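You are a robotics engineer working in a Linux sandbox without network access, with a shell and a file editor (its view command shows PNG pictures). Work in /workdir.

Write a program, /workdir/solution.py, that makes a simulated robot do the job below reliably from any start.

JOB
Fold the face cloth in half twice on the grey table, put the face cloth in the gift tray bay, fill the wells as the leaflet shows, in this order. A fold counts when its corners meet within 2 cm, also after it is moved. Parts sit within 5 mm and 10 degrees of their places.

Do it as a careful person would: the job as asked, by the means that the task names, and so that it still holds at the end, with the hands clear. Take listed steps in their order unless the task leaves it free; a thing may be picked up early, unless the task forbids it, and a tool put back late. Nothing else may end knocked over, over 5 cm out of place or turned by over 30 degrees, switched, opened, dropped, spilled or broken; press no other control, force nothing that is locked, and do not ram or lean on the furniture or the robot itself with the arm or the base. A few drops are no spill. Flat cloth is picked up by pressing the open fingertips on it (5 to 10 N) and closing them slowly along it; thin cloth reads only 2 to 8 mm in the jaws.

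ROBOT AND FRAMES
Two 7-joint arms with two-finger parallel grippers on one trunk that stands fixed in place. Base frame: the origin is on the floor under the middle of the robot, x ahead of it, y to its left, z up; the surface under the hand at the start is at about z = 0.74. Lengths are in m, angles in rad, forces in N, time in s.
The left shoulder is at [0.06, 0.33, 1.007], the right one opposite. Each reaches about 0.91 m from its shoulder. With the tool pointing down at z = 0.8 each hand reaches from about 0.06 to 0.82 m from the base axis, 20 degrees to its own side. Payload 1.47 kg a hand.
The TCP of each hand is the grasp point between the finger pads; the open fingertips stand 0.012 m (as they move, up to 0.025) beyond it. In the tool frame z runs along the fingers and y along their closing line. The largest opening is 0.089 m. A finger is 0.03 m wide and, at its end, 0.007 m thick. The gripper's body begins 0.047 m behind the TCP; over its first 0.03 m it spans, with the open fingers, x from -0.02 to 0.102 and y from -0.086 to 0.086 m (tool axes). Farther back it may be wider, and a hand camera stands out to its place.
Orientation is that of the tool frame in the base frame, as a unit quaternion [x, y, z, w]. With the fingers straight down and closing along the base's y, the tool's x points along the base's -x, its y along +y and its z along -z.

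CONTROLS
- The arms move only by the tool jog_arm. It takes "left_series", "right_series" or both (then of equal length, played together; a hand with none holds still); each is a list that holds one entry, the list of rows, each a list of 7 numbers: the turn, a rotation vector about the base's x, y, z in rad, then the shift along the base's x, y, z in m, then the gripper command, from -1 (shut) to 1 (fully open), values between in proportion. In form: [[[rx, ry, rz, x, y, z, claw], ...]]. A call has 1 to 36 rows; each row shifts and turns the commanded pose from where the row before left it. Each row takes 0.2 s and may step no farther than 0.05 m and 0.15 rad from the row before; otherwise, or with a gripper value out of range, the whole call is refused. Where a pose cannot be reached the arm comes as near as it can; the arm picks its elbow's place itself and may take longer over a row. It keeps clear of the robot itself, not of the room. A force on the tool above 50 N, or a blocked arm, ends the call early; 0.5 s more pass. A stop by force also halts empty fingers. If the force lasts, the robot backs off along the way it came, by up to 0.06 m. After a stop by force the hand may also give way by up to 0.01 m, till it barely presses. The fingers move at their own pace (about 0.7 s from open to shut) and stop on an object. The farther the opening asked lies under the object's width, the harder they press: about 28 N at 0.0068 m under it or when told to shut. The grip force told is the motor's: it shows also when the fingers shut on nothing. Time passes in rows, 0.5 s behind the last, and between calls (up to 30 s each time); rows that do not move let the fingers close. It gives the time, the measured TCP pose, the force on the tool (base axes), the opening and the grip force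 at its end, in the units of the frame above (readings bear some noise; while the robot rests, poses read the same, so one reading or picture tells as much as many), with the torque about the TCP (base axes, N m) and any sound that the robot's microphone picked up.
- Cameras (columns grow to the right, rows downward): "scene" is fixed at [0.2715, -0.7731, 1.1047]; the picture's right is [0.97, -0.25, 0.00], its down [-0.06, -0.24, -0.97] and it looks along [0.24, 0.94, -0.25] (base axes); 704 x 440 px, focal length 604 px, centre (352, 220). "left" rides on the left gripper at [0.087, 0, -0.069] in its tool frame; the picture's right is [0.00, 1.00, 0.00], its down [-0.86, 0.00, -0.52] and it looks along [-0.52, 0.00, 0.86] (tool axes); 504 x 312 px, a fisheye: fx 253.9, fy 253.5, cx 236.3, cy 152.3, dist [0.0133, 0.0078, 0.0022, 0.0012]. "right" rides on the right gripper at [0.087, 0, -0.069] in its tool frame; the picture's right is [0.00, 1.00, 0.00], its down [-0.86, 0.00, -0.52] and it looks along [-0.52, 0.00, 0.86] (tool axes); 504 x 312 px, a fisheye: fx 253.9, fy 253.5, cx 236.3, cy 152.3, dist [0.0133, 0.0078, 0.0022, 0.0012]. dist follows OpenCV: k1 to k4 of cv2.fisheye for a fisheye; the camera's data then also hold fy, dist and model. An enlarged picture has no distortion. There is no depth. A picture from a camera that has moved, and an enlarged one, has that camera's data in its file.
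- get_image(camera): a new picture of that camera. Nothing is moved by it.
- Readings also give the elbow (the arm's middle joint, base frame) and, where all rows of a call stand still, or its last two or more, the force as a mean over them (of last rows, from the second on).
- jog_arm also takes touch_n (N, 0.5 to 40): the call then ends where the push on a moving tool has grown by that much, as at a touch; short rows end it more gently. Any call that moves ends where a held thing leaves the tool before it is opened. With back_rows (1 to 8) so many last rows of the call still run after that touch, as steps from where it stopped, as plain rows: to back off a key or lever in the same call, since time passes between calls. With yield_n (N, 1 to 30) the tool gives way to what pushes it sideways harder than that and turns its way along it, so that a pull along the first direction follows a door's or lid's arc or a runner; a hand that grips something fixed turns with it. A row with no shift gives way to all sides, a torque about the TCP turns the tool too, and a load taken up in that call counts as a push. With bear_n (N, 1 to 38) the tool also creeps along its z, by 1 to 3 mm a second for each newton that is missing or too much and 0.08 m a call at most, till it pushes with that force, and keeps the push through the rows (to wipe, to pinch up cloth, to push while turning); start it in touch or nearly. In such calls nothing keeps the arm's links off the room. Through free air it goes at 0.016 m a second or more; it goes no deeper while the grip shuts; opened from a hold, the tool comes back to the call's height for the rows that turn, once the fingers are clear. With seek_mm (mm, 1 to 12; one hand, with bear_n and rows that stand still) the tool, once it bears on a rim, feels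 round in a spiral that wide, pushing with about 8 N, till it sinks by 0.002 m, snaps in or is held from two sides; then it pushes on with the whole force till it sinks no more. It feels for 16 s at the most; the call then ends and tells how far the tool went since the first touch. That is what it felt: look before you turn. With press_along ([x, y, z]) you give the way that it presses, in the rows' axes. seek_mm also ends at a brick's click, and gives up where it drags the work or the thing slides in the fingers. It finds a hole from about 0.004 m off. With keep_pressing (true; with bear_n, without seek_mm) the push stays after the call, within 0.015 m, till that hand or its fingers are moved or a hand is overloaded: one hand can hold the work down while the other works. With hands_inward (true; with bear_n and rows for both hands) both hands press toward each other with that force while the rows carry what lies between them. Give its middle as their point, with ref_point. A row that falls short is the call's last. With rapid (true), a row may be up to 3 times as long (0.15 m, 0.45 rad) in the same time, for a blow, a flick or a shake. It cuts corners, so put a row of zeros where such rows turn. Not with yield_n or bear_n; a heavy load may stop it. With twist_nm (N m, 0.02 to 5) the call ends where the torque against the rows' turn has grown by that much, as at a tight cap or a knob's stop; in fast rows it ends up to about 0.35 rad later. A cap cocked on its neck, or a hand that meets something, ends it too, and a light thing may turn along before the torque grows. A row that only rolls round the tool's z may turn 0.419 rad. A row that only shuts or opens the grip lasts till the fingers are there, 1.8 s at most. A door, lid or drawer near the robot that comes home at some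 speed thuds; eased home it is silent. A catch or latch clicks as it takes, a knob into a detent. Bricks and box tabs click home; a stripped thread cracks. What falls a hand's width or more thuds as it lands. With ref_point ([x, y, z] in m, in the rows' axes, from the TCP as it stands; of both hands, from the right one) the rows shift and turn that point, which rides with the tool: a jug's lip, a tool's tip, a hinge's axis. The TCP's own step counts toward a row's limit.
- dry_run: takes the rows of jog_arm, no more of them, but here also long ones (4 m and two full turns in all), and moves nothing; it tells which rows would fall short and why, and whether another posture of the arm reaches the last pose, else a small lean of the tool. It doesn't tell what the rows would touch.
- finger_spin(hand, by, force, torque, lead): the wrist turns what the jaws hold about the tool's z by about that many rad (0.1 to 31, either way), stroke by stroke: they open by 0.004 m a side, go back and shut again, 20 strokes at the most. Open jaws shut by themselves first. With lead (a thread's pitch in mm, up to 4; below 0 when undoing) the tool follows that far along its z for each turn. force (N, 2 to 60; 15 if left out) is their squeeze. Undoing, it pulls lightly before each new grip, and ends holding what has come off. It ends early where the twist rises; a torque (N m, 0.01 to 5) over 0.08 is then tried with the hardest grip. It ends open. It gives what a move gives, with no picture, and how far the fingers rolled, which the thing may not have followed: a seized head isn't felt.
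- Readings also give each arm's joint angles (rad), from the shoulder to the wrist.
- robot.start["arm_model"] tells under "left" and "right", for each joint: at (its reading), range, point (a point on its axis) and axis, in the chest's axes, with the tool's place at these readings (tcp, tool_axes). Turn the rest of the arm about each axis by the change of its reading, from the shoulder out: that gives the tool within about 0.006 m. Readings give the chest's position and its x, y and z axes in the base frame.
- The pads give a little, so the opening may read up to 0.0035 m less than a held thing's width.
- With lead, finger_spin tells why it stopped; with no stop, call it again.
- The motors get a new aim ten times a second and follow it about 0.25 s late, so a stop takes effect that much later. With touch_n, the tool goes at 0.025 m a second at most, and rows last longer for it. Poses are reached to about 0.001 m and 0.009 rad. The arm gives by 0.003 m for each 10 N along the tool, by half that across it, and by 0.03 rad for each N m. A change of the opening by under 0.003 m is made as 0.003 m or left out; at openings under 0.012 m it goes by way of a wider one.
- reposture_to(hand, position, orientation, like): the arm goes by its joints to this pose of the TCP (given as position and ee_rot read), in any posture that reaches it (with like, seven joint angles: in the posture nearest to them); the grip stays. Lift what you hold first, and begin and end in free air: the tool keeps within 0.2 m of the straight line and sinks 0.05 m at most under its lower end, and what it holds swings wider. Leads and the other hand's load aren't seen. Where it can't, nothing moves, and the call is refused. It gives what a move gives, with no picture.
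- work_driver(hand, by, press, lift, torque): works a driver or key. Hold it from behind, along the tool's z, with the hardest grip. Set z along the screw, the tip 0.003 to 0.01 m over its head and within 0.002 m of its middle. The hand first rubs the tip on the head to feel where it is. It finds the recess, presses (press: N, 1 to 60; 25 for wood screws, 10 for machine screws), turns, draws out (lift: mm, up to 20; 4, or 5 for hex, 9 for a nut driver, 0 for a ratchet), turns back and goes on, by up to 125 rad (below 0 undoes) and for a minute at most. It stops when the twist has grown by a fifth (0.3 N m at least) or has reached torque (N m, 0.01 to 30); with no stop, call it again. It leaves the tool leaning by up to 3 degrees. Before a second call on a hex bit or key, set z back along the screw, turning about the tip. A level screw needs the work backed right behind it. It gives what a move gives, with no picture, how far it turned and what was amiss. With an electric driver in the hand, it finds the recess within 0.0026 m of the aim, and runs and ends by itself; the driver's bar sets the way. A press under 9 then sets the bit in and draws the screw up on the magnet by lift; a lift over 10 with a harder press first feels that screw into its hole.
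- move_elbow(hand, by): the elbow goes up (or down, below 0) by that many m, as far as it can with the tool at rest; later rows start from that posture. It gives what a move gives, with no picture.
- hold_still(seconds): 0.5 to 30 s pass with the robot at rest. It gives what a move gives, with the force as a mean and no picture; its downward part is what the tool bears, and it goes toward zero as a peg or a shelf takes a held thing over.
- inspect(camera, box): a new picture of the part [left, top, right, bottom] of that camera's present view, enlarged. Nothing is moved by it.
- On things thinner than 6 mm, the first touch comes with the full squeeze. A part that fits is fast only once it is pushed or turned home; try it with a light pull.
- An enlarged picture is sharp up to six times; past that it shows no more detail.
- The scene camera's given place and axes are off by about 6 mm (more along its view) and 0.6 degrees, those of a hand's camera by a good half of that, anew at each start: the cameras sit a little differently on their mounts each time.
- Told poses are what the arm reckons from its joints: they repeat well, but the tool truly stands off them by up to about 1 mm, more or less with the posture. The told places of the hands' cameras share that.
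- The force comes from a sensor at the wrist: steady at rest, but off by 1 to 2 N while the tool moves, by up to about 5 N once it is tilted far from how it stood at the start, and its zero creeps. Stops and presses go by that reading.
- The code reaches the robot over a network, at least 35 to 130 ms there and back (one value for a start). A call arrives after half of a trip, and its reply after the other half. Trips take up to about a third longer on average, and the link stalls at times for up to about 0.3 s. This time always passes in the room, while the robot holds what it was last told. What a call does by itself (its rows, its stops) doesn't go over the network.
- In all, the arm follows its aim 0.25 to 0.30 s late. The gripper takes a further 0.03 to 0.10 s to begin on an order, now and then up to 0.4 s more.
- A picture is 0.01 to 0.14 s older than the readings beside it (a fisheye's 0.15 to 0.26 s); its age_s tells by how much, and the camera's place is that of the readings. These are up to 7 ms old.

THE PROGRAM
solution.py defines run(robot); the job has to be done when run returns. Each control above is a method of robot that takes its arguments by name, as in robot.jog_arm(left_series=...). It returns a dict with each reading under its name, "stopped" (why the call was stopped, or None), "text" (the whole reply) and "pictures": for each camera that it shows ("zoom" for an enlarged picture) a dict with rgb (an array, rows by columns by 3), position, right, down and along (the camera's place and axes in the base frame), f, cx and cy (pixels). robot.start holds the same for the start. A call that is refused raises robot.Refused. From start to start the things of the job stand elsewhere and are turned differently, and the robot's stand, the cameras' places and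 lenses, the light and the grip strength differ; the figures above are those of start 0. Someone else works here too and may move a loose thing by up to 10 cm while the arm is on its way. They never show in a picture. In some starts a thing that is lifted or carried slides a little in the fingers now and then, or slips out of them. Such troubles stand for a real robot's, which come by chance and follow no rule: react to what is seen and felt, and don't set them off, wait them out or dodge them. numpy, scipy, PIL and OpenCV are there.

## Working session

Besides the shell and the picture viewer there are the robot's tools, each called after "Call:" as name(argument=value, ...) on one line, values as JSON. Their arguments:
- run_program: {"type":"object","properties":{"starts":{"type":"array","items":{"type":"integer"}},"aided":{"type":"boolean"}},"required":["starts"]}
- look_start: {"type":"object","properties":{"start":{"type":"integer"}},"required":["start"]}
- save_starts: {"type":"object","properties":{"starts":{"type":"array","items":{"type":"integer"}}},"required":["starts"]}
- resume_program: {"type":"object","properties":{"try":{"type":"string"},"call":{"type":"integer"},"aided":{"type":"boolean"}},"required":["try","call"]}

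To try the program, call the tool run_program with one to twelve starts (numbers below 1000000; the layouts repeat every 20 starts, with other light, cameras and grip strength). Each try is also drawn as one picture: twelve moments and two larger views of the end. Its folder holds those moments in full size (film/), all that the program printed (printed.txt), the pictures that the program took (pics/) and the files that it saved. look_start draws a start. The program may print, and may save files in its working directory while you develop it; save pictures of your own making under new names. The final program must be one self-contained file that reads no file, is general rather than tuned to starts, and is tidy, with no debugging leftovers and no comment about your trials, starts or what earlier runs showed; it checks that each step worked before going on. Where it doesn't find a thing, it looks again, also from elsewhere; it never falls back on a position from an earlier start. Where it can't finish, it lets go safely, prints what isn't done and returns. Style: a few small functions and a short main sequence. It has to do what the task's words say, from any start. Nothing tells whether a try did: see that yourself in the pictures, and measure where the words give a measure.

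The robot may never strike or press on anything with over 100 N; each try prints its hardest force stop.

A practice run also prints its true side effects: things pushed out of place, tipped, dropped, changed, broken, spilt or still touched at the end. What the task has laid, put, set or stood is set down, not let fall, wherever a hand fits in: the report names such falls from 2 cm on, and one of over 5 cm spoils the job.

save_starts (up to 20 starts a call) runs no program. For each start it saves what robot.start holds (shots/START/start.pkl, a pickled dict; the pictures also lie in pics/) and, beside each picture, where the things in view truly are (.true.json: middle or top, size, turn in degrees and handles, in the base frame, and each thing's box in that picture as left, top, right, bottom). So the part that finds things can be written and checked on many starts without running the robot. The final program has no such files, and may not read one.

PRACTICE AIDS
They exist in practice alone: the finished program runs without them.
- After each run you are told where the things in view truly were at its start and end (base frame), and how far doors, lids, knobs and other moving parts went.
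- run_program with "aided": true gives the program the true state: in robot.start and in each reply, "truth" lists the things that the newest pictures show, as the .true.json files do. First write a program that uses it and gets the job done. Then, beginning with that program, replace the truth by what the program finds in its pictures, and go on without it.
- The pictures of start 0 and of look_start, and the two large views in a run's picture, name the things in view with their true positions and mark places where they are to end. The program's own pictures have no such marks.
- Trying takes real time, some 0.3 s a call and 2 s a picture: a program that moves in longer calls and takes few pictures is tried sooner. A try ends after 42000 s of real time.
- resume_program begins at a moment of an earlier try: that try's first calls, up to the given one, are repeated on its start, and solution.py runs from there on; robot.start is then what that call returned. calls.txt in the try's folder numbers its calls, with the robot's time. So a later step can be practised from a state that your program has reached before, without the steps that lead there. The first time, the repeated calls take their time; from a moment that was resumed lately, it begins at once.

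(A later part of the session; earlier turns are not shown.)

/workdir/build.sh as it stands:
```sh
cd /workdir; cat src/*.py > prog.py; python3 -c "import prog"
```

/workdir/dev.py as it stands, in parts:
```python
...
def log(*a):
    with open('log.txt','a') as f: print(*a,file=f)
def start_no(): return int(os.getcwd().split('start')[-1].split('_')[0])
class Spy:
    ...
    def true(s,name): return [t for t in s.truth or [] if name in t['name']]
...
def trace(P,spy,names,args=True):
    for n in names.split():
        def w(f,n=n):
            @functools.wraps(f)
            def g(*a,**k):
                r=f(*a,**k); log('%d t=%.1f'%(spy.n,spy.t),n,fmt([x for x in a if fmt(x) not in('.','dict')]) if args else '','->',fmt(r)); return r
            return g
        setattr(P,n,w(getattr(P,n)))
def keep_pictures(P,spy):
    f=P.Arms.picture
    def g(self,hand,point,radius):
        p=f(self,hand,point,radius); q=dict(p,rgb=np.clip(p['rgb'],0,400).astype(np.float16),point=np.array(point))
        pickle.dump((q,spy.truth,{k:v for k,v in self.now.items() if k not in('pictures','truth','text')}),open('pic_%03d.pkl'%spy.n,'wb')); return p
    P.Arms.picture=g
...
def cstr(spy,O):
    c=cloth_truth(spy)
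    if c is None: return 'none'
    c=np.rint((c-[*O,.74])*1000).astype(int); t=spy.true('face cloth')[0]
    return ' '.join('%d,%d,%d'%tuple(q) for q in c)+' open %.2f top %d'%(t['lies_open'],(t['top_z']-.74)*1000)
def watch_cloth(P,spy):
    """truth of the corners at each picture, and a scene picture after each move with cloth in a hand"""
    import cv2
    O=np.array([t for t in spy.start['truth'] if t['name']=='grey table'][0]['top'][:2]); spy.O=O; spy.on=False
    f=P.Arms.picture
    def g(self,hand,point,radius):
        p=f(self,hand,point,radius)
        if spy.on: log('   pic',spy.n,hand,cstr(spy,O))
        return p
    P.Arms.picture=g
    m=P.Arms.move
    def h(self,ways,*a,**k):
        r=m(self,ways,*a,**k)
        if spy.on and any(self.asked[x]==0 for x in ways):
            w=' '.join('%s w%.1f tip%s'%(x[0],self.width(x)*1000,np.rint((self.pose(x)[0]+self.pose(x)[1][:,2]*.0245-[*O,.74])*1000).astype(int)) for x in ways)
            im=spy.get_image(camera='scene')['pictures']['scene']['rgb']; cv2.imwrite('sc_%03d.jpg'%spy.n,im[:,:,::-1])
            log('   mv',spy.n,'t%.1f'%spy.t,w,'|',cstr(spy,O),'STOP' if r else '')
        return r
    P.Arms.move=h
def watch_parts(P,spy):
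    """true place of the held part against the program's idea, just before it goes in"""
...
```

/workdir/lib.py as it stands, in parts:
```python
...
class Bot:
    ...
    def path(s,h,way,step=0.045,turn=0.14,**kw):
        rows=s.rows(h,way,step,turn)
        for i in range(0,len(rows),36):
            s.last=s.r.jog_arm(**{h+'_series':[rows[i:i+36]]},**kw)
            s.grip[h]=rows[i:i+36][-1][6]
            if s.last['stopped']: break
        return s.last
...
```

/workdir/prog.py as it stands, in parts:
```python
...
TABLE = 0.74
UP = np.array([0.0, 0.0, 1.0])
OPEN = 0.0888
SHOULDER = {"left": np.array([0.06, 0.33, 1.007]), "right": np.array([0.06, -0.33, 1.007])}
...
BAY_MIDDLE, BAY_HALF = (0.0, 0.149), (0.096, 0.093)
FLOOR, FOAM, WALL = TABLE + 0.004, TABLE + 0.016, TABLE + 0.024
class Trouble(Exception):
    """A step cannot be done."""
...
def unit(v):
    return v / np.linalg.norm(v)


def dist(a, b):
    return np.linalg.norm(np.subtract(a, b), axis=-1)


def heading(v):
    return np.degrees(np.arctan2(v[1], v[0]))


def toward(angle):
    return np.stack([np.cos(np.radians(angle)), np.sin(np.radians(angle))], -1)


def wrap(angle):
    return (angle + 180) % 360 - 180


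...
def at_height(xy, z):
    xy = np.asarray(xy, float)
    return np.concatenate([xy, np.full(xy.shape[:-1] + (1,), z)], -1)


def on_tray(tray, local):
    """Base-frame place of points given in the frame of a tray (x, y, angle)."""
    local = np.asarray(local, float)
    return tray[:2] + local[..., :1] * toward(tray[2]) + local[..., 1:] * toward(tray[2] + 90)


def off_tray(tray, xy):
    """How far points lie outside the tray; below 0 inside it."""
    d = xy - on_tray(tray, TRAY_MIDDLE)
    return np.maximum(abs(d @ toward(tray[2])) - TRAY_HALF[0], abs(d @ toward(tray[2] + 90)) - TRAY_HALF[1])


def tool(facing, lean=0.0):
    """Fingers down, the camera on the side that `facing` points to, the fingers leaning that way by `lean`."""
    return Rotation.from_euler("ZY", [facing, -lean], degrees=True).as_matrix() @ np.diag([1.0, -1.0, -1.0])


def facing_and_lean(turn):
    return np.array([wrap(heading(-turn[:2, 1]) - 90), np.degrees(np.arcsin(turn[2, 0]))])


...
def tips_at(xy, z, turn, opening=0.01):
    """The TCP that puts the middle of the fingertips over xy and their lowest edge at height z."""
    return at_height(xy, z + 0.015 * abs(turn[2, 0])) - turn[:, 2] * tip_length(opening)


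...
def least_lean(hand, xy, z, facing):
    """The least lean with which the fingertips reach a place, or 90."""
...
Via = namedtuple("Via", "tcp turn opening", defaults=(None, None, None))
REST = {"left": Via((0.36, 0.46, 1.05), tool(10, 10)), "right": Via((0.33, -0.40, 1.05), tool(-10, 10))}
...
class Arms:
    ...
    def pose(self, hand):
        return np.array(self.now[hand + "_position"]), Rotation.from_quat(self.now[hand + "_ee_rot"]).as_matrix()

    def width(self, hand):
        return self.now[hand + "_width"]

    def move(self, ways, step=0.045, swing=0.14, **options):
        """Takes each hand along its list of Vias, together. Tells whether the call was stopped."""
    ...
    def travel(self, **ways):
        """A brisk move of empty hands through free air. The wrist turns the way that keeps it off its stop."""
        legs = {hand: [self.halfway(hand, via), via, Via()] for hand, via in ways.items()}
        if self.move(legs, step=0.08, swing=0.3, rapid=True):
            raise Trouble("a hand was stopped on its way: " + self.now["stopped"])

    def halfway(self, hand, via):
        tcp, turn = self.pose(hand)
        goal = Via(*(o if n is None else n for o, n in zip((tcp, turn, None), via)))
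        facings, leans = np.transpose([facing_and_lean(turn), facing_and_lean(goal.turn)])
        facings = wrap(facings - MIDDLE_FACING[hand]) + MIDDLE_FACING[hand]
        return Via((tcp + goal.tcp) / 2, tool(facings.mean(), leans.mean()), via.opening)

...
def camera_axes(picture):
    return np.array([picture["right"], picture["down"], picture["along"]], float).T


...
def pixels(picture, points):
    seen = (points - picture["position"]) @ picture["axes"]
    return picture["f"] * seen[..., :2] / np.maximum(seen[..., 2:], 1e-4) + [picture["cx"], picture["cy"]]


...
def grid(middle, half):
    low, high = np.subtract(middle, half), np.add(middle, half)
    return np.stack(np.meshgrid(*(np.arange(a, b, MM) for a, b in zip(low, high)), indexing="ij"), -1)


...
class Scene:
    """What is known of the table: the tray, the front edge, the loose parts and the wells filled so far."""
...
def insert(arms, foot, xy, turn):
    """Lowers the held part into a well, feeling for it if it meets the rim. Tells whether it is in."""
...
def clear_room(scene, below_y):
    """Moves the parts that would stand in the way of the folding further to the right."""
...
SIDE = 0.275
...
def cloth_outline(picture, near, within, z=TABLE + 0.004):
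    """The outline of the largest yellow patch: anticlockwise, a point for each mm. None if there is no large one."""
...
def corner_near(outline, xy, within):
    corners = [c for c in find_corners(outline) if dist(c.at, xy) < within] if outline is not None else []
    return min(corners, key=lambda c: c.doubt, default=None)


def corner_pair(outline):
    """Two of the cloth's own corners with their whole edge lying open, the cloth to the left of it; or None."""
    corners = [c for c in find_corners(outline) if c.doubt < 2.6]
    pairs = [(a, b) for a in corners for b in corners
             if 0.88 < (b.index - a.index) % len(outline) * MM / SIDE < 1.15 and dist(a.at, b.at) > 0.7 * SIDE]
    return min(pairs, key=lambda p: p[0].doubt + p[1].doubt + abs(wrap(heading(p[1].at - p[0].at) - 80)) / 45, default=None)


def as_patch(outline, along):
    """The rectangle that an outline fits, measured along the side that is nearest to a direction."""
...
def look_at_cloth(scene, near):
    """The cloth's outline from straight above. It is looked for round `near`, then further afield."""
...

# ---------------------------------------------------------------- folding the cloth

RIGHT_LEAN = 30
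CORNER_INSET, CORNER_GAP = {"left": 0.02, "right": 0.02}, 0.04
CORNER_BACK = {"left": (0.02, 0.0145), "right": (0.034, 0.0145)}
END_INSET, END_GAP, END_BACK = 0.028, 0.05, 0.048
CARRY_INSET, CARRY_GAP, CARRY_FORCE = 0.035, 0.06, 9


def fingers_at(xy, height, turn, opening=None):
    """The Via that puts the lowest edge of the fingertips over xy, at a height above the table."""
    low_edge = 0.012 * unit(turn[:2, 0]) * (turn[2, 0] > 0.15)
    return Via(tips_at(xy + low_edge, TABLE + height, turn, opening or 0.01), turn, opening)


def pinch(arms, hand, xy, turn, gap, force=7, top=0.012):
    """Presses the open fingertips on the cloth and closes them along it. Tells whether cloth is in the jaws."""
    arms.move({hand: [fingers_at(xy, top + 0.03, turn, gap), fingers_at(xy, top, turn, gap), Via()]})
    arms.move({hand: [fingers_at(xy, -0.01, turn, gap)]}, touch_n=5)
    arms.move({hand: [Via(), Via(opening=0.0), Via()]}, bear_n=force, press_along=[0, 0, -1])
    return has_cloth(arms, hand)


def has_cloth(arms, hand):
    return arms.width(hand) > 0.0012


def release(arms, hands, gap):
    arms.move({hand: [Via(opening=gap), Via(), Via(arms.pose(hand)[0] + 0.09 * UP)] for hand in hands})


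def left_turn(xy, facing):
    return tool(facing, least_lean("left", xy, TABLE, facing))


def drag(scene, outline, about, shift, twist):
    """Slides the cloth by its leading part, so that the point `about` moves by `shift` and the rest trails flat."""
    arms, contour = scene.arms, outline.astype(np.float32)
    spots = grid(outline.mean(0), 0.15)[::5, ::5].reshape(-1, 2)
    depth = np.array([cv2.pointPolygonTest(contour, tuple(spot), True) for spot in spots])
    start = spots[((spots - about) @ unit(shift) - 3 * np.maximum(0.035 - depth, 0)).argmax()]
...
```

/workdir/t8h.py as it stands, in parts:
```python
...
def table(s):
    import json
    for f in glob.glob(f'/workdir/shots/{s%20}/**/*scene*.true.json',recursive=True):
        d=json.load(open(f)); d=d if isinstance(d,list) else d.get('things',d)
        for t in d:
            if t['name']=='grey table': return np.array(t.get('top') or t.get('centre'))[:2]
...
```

```bash
cd /workdir && python3 - <<'E'
import re
s=open('src/f_cloth.py').read()
a=s.index('# ---------------------------------------------------------------- folding the cloth')
head=s[:a]
body='''# ---------------------------------------------------------------- folding the cloth

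CORNER_INSET, CORNER_GAP = 0.02, 0.04
CORNER_LEAN = {"left": 0, "right": 30}
CORNER_BACK = {"left": (0.021, 0.012), "right": (0.038, 0.0105)}
MIDDLE_GAP, MIDDLE_SHIFT = 0.05, (0.004, 0.0)
SPINE_GAP, SPINE_INSET = 0.05, 0.015


def fingers_at(xy, height, turn, opening=None):
    """The Via that puts the lowest edge of the fingertips over xy, at a height above the table."""
    low_edge = 0.012 * unit(turn[:2, 0]) * (turn[2, 0] > 0.15)
    return Via(tips_at(xy + low_edge, TABLE + height, turn, opening or 0.01), turn, opening)


def reaching(hand, xy, height, facing, lean=0):
    """A turn of the hand, leaning at least by `lean`, in which it reaches a place."""
    return tool(facing, max(lean, least_lean(hand, xy + 0.012 * toward(facing), TABLE + height, facing)))


def pinch(arms, hand, xy, turn, gap, force=7, top=0.012):
    """Presses the open fingertips on the cloth and closes them along it. Tells whether cloth is in the jaws."""
    arms.move({hand: [fingers_at(xy, top + 0.03, turn, gap), fingers_at(xy, top, turn, gap), Via()]})
    arms.move({hand: [fingers_at(xy, -0.01, turn, gap)]}, touch_n=5)
    arms.move({hand: [Via(), Via(opening=0.0), Via()]}, bear_n=force, press_along=[0, 0, -1])
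    return has_cloth(arms, hand)


def has_cloth(arms, hand):
    return arms.width(hand) > 0.0012


def release(arms, hands, gap):
    arms.move({hand: [Via(opening=gap), Via(), Via(arms.pose(hand)[0] + 0.09 * UP)] for hand in hands})


def release_ahead(arms, gap, ahead):
    """Opens the left hand so that only the finger ahead moves: the other one would drag the cloth along."""
    tcp = arms.pose("left")[0]
    way = [Via(tcp + at_height(share * gap / 2 * ahead, 0.004 * share), None, opening)
           for share, opening in ((0.3, None), (0.6, 0.45 * gap), (0.9, 0.75 * gap), (0.9, gap))]
    arms.move({"left": way + [Via(), Via(way[-1].tcp + 0.06 * UP)]})


def drag(scene, outline, about, shift, twist):
    """Slides the cloth by its leading part, so that the point `about` moves by `shift` and the rest trails flat."""
    arms, contour = scene.arms, outline.astype(np.float32)
    spots = grid(outline.mean(0), 0.15)[::5, ::5].reshape(-1, 2)
    depth = np.array([cv2.pointPolygonTest(contour, tuple(spot), True) for spot in spots])
    start = spots[((spots - about) @ unit(shift) - 3 * np.maximum(0.035 - depth, 0)).argmax()]
    end = about + shift + dist(start, about) * toward(heading(start - about) + twist)
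    end[0] = max(end[0], scene.edge + 0.04)
    facing = heading(end - start) % 180 - 90
    turn = reaching("left", start, 0, facing)
    arms.travel(left=fingers_at(start, 0.12, turn, 0.05))
    if pinch(arms, "left", start, turn, 0.05, top=0.04):
        arms.move({"left": [fingers_at(start + 0.1 * (end - start), 0.03, turn),
                            fingers_at(end, 0.025, reaching("left", end, 0, facing + twist))]}, step=0.035)
    release(arms, ["left"], 0.05)
    return outline.mean(0) + end - start


def corner_turn(hand, xy, height, angle=90, lean=0):
    """How a hand stands at its end of an edge that runs at `angle`: it closes along its corner's diagonal."""
    return reaching(hand, xy, height, angle - (135 if hand == "left" else 45), max(lean, CORNER_LEAN[hand]))


def corner_hold(hand, xy, height, angle=90, lean=0, opening=None):
    return fingers_at(xy, height, corner_turn(hand, xy, height, angle, lean), opening)


def can_take(scene, right, left):
    angle = heading(left.at - right.at)
    return (abs(wrap(angle - 85)) < 30 and off_tray(scene.tray, right.at) > 0.04 and
            all(corner.at[0] > scene.edge + 0.02 and
                facing_and_lean(corner_turn(hand, corner.at + CORNER_INSET * toward(corner.inward), 0, angle))[1] < 50
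                for hand, corner in (("right", right), ("left", left))))


def take_corners(arms, right, left):
    """Pinches up a corner with each hand, after a close look at it. Tells whether both are held."""
    corners, angle = {"right": right, "left": left}, heading(left.at - right.at)
    arms.travel(**{hand: corner_hold(hand, c.at, 0.14, angle, opening=CORNER_GAP) for hand, c in corners.items()})
    arms.move({hand: [corner_hold(hand, c.at + CORNER_INSET * toward(c.inward), 0.055, angle, opening=CORNER_GAP), Via()]
               for hand, c in corners.items()})
    for hand, corner in corners.items():
        picture = arms.picture(hand, at_height(corner.at, TABLE), 0.08)
        corner = corner_near(cloth_outline(picture, corner.at, 0.1), corner.at, 0.02)
        if corner is None:
            return False
        xy = corner.at + CORNER_INSET * toward(corner.inward)
        if not pinch(arms, hand, xy, corner_turn(hand, xy, 0, angle), CORNER_GAP):
            return False
    return True


def first_fold(scene, start):
    """Hangs the cloth from two corners, lays its lower half on the table from `start` toward the robot and brings
    the held corners down on the lower ones. Tells whether all of that went through."""
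    arms, span = scene.arms, 0.75 * SIDE

    def along(*stations, lean=0):
        return {hand: [corner_hold(hand, start + [x, span * (hand == "left")], height, lean=lean) for x, height in stations]
                for hand in SHOULDER}

    def held():
        return all(has_cloth(arms, hand) for hand in SHOULDER)

    rise = {hand: [Via(arms.pose(hand)[0] + 0.03 * UP)] + way for hand, way in along((0, 0.15), (0.03, 0.29)).items()}
    if arms.move(rise, step=0.04) or not held():
        return False
    before = arms.pose("left")[0]
    taut = arms.move({"left": [Via(before + [0, 0.07, 0])]}, touch_n=2)
    span += arms.pose("left")[0][1] - before[1] - 0.005
    if not taut or not held() or arms.move(along((0.04, 0.255), (-0.04, 0.21), (-0.11, 0.15), (-0.185, 0.085)), step=0.03):
        return False
    if arms.move(along((-0.14, 0.095), (-0.11, 0.09), (-0.11, 0.09), lean=15), step=0.03) or not held():
        return False
    lower = {}
    for hand in SHOULDER:
        xy = start + [0.015, span + 0.014 if hand == "left" else -0.014]
        corner = corner_near(cloth_outline(arms.picture(hand, at_height(xy, TABLE), 0.1), xy, 0.1), xy, 0.05)
        if corner is None:
            return False
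        lower[hand] = corner.at
    angle = heading(lower["left"] - lower["right"])
    ahead = toward(angle - 90)
    goal = {hand: lower[hand] - back * ahead + inward * toward(angle) * (1 if hand == "right" else -1)
            for hand, (back, inward) in CORNER_BACK.items()}
    slack = span - dist(*goal.values())
    goal = {hand: xy + min(slack + 0.006, 0) / 2 * toward(angle) * (1 if hand == "left" else -1) for hand, xy in goal.items()}
    stopped = arms.move({hand: [corner_hold(hand, goal[hand] - back * ahead, height, angle)
                                for back, height in ((0.025, 0.06), (0.005, 0.03), (0, 0.012))] for hand in goal}, step=0.025)
    return not stopped and held()


def lay(arms, end, ahead, turn, floor=0.0):
    """Lays the cloth that hangs by its spine from the left hand: the open ends trail, and the spine goes to `end`."""
    stations = ((0.16, 0.14), (0.115, 0.1), (0.03, 0.035), (0, 0.018))
    return not arms.move({"left": [fingers_at(end - back * ahead, floor + height, turn) for back, height in stations]},
                         step=0.03) and has_cloth(arms, "left")


def second_fold(scene, strip):
    """Lifts the strip by its middle, so that its halves hang together, and lays them down."""
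    arms, ahead = scene.arms, -toward(strip.along)
    turn = tool(strip.along - 90)
    middle = strip.middle - MIDDLE_SHIFT[0] * ahead + MIDDLE_SHIFT[1] * toward(strip.along - 90)
    arms.travel(left=fingers_at(middle, 0.1, turn, MIDDLE_GAP))
    if not pinch(arms, "left", middle, turn, MIDDLE_GAP, top=0.02):
        return False
    end = np.array([scene.edge + 0.11, middle[1] - 0.06])
    if arms.move({"left": [fingers_at(middle, 0.06, turn), fingers_at(middle, 0.16, turn)]}, step=0.03):
        return False
    return has_cloth(arms, "left") and lay(arms, end, toward(-90), tool(0))


def into_bay(scene, square):
    """Hangs the folded cloth from its spine and lays it in the bay."""
    arms, ahead = scene.arms, toward(scene.tray[2] - 90)
    start = square.middle - toward(square.along) * (square.length / 2 - SPINE_INSET)
    end = on_tray(scene.tray, BAY_MIDDLE) + ahead * (square.length / 2 - 0.025)
    lean = least_lean("left", end + [0.012, 0], TABLE + 0.08, scene.tray[2])
    turn, there = tool(square.along - 90, lean), tool(scene.tray[2], lean)
    arms.reposture("left", fingers_at(start, 0.22, turn, SPINE_GAP))
    if not pinch(arms, "left", start, turn, SPINE_GAP, top=0.04):
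        return False
    way = [fingers_at(start + s * toward(square.along), height, turn) for s, height in ((0.01, 0.05), (0.06, 0.12), (0.08, 0.18))]
    way += [fingers_at(end - 0.2 * ahead - [0.03, 0], 0.18, there), fingers_at(end - 0.17 * ahead, 0.16, there)]
    return not arms.move({"left": way}, step=0.03) and has_cloth(arms, "left") and lay(arms, end, ahead, there, FLOOR - TABLE)


def fold_cloth(scene):
    arms = scene.arms
    start = np.array([scene.edge + 0.145, scene.tray[1] + 0.355])
    clear_room(scene, start[1] - 0.12)
    arms.travel(right=REST["right"]._replace(opening=OPEN))
    near = start + [0.06, 0.04]
    for _ in range(4):
        outline = look_at_cloth(scene, near)
        pair = corner_pair(outline)
        if pair and can_take(scene, *pair):
            done = take_corners(arms, *pair) and first_fold(scene, start)
            release(arms, SHOULDER, CORNER_GAP + 0.01)
            arms.travel(right=REST["right"], left=Via())
            near = start + [-0.05, 0.12]
            if done:
                break
        elif pair:
            twist = np.clip(wrap(80 - heading(pair[1].at - pair[0].at)), -45, 45)
            near = drag(scene, outline, pair[0].at, start + [-0.01, -0.015] - pair[0].at, twist)
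        else:
            near = drag(scene, outline, outline.mean(0), np.array([-0.06, 0.11]), 0)
    else:
        raise Trouble("the first fold")
    finish(scene, near)


def finish(scene, near):
    arms = scene.arms
    strip = as_patch(look_at_cloth(scene, near), 90)
    second_fold(scene, strip)
    release_ahead(arms, MIDDLE_GAP, toward(-90))
    square = as_patch(look_at_cloth(scene, strip.middle), 90)
    into_bay(scene, square)
    release_ahead(arms, 0.036, toward(scene.tray[2] - 90))
    as_patch(look_at_cloth(scene, on_tray(scene.tray, BAY_MIDDLE)), 90)
    arms.travel(left=REST["left"])
'''
open('src/f_cloth.py','w').write(head+body)
s=open('src/b_arms.py').read()
s=s.replace('''    def halfway(''','''    def reposture(self, hand, via):
        """Goes to a Via high up, in the posture from which the arm stretches out without meeting a joint's end."""
        side = -1 if hand == "left" else 1
        like = [side * 1.0, 0.5, -side * 1.0, 2.0, 0.0, 1.0, self.now[hand + "_joint angles"][6]]
        self.now = self.robot.reposture_to(hand=hand, position=list(via.tcp), like=like,
                                           orientation=list(Rotation.from_matrix(via.turn).as_quat()))

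    def halfway(''')
open('src/b_arms.py','w').write(s)

s=open('dev.py').read()
s=s.replace('''    c=np.rint((c-[*O,.74])*1000).astype(int); t=spy.true('face cloth')[0]
    return ' '.join('%d,%d,%d'%tuple(q) for q in c)+' open %.2f top %d'%(t['lies_open'],(t['top_z']-.74)*1000)''',
'''    c=np.rint((c-[*O,.74])*1000).astype(int); t=spy.true('face cloth')[0]
    d=c[:,None]-c[None]; sp=np.linalg.norm(d[...,:2],axis=2).max()
    if sp<90:
        m=np.rint(c[:,:2].mean(0)).astype(int)
        return 'at %d,%d: '%tuple(m)+' '.join('%d,%d,%d'%tuple(q-[*m,0]) for q in c)+' SPREAD %d/%d open %.2f top %d'%(sp,np.linalg.norm(d,axis=2).max(),t['lies_open'],(t['top_z']-.74)*1000)
    return ' '.join('%d,%d,%d'%tuple(q) for q in c)+' open %.2f top %d'%(t['lies_open'],(t['top_z']-.74)*1000)''')
s=s.replace('''im=spy.get_image(camera='scene')['pictures']['scene']['rgb']; cv2.imwrite('sc_%03d.jpg'%spy.n,im[:,:,::-1])''','''zoom(P,spy,self.pose(list(ways)[0])[0])''')
s=s.replace('''        if spy.on and any(self.asked[x]==0 for x in ways):''','''        if spy.on and any(self.asked[x]==0 for x in ways) and (len(ways)==1 or spy.both):''').replace("spy.O=O; spy.on=False","spy.O=O; spy.on=False; spy.both=False")
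s+='''
def zoom(P,spy,p,half=0.13):
    import cv2
    c=spy.start['pictures']['scene']; c=dict(c,axes=P.camera_axes(c),position=np.array(c['position']))
    p=np.array([p[0],p[1],(p[2]+.74)/2]); uv=P.pixels(c,p); h=c['f']*half/np.linalg.norm(p-c['position'])
    H,W=c['rgb'].shape[:2]; box=np.clip([uv[0]-h,uv[1]-.75*h,uv[0]+h,uv[1]+.75*h],0,[W,H,W,H])
    try: im=spy.inspect(camera='scene',box=[int(v) for v in box])['pictures']['zoom']['rgb']
    except Exception: im=spy.get_image(camera='scene')['pictures']['scene']['rgb']
    cv2.imwrite('sc_%03d.jpg'%spy.n,im[:,:,::-1])
'''
open('dev.py','w').write(s)
E
sh build.sh
cat > solution.py <<'E'
import sys; sys.path.insert(0,'/workdir')
import prog as P, dev
from dev import *
from prog import *
def fold_a(scene,strip,side,gap=0.046,inset=0.026):
    arms,ahead=scene.arms,toward(strip.along); turn=tool(strip.along-90); off=side*toward(strip.along-90)
    a=strip.middle-ahead*(strip.length/2-inset)+off; c=strip.middle+ahead*(strip.length/2-0.075)+off
    arms.travel(left=fingers_at(a,0.1,turn,gap))
    if not P.pinch(arms,'left',a,turn,gap): return False
    way=[fingers_at(a+(c-a)*(0.5*s+0.25*(1-np.cos(np.pi*s))),0.008+0.08*np.sin(np.pi*s)+0.018*s,turn) for s in np.linspace(0,1,11)[1:]]
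    arms.move({'left':way},step=0.035); P.release_ahead(arms,0.08,ahead)
def wide(scene,square,diag):
    arms=scene.arms; u,v=toward(square.along),toward(square.along-90); gap=0.086
    corner=square.middle+u*square.length/2+v*square.width/2
    if diag: d=square.along-45; start=corner-toward(d)*(0.034+gap/2)
    else: d=square.along; start=corner-u*(0.022+gap/2)-v*0.04
    rot=scene.tray[2]+90-square.along; e=d+rot
    end=on_tray(scene.tray,BAY_MIDDLE)+dist(start,square.middle)*toward(heading(start-square.middle)+rot)
    lean=least_lean('left',end-0.06*toward(e)+0.012*toward(e-90),TABLE+0.12,e-90)
    turn,there=tool(d-90,lean),tool(e-90,lean)
    arms.reposture('left',fingers_at(start,0.22,turn,gap))
    if not P.pinch(arms,'left',start,turn,gap,8,0.03): return False
    way=[fingers_at(start-s*toward(d),h,turn) for s,h in((0,0.04),(0.02,0.1),(0.03,0.15))]
    way+=[fingers_at(end+[-0.03,0.16],0.15,there),fingers_at(end-0.05*toward(e),0.14,there)]
    arms.move({'left':way},step=0.03)
    arms.move({'left':[fingers_at(end-s*toward(e),h,there) for s,h in((0.05,0.11),(0.03,0.07),(0.005,0.04),(0,0.03))]},step=0.025)
    arms.move({'left':[fingers_at(end,-0.005,there)]},touch_n=4)
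    arms.move({'left':[Via()]+[Via(opening=o) for o in(.03,.042,.054,.066,.078,gap,gap)]},bear_n=4,press_along=[0,0,-1])
    arms.move({'left':[Via(arms.pose('left')[0]+0.06*UP)]})
#        fold2: kind gap side   carry
V={3:('C',.05,0,'S',.05),5:('C',.05,0,'D',0),1:('C',.04,0,'S',.05),8:('C',.04,0,'D',0),0:('C',.045,.025,'S',.06),12:('C',.045,.025,'W',0),
   4:('C',.035,.01,'S',.06),16:('C',.05,.04,'D',0),11:('A',.046,0,'S',.05),19:('A',.046,0,'D',0),7:('A',.046,.03,'S',.06),10:('A',.046,.03,'W',0)}
def run(robot):
    spy=Spy(robot); s=start_no(); keep_pictures(P,spy); watch_cloth(P,spy); watch_parts(P,spy)
    trace(P,spy,'can_take take_corners first_fold second_fold into_bay as_patch',args=False)
    v=V[s%20]; log('variant',v)
    P.REST['right']=Via((0.47,-0.45,1.12),tool(-10,10))
    r=P.Arms.reposture
    def rp(self,hand,via):
        t=spy.t; j=self.now['left_joint angles']; r(self,hand,via); log('reposture %.1f s'%(spy.t-t),j,self.now['left_joint angles'])
    P.Arms.reposture=rp
    def finish(scene,near):
        arms=scene.arms; spy.on=True
        def look(near):
            o=look_at_cloth(scene,near); p=P.as_patch(o,90); zoom(P,spy,at_height(p.middle,.76)); return p
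        strip=look(near)
        if v[0]=='C':
            P.MIDDLE_GAP=v[1]; P.MIDDLE_SHIFT=(0.004,v[2]); P.second_fold(scene,strip); P.release_ahead(arms,v[1],toward(-90))
        else: fold_a(scene,strip,v[2])
        square=look(strip.middle)
        if v[3]=='S':
            P.SPINE_GAP=v[4]; P.SPINE_INSET=v[4]/2-0.01; P.into_bay(scene,square); P.release_ahead(arms,0.036,toward(scene.tray[2]-90))
        else: wide(scene,square,v[3]=='D')
        p=look(on_tray(scene.tray,BAY_MIDDLE)); log('bay off',np.round((p.middle-on_tray(scene.tray,BAY_MIDDLE))*1000))
    P.finish=finish
    arms=P.Arms(spy); scene=P.Scene(arms)
    P.fold_cloth(scene)
E
python3 -c "import solution"
```

```text
(no output)
```

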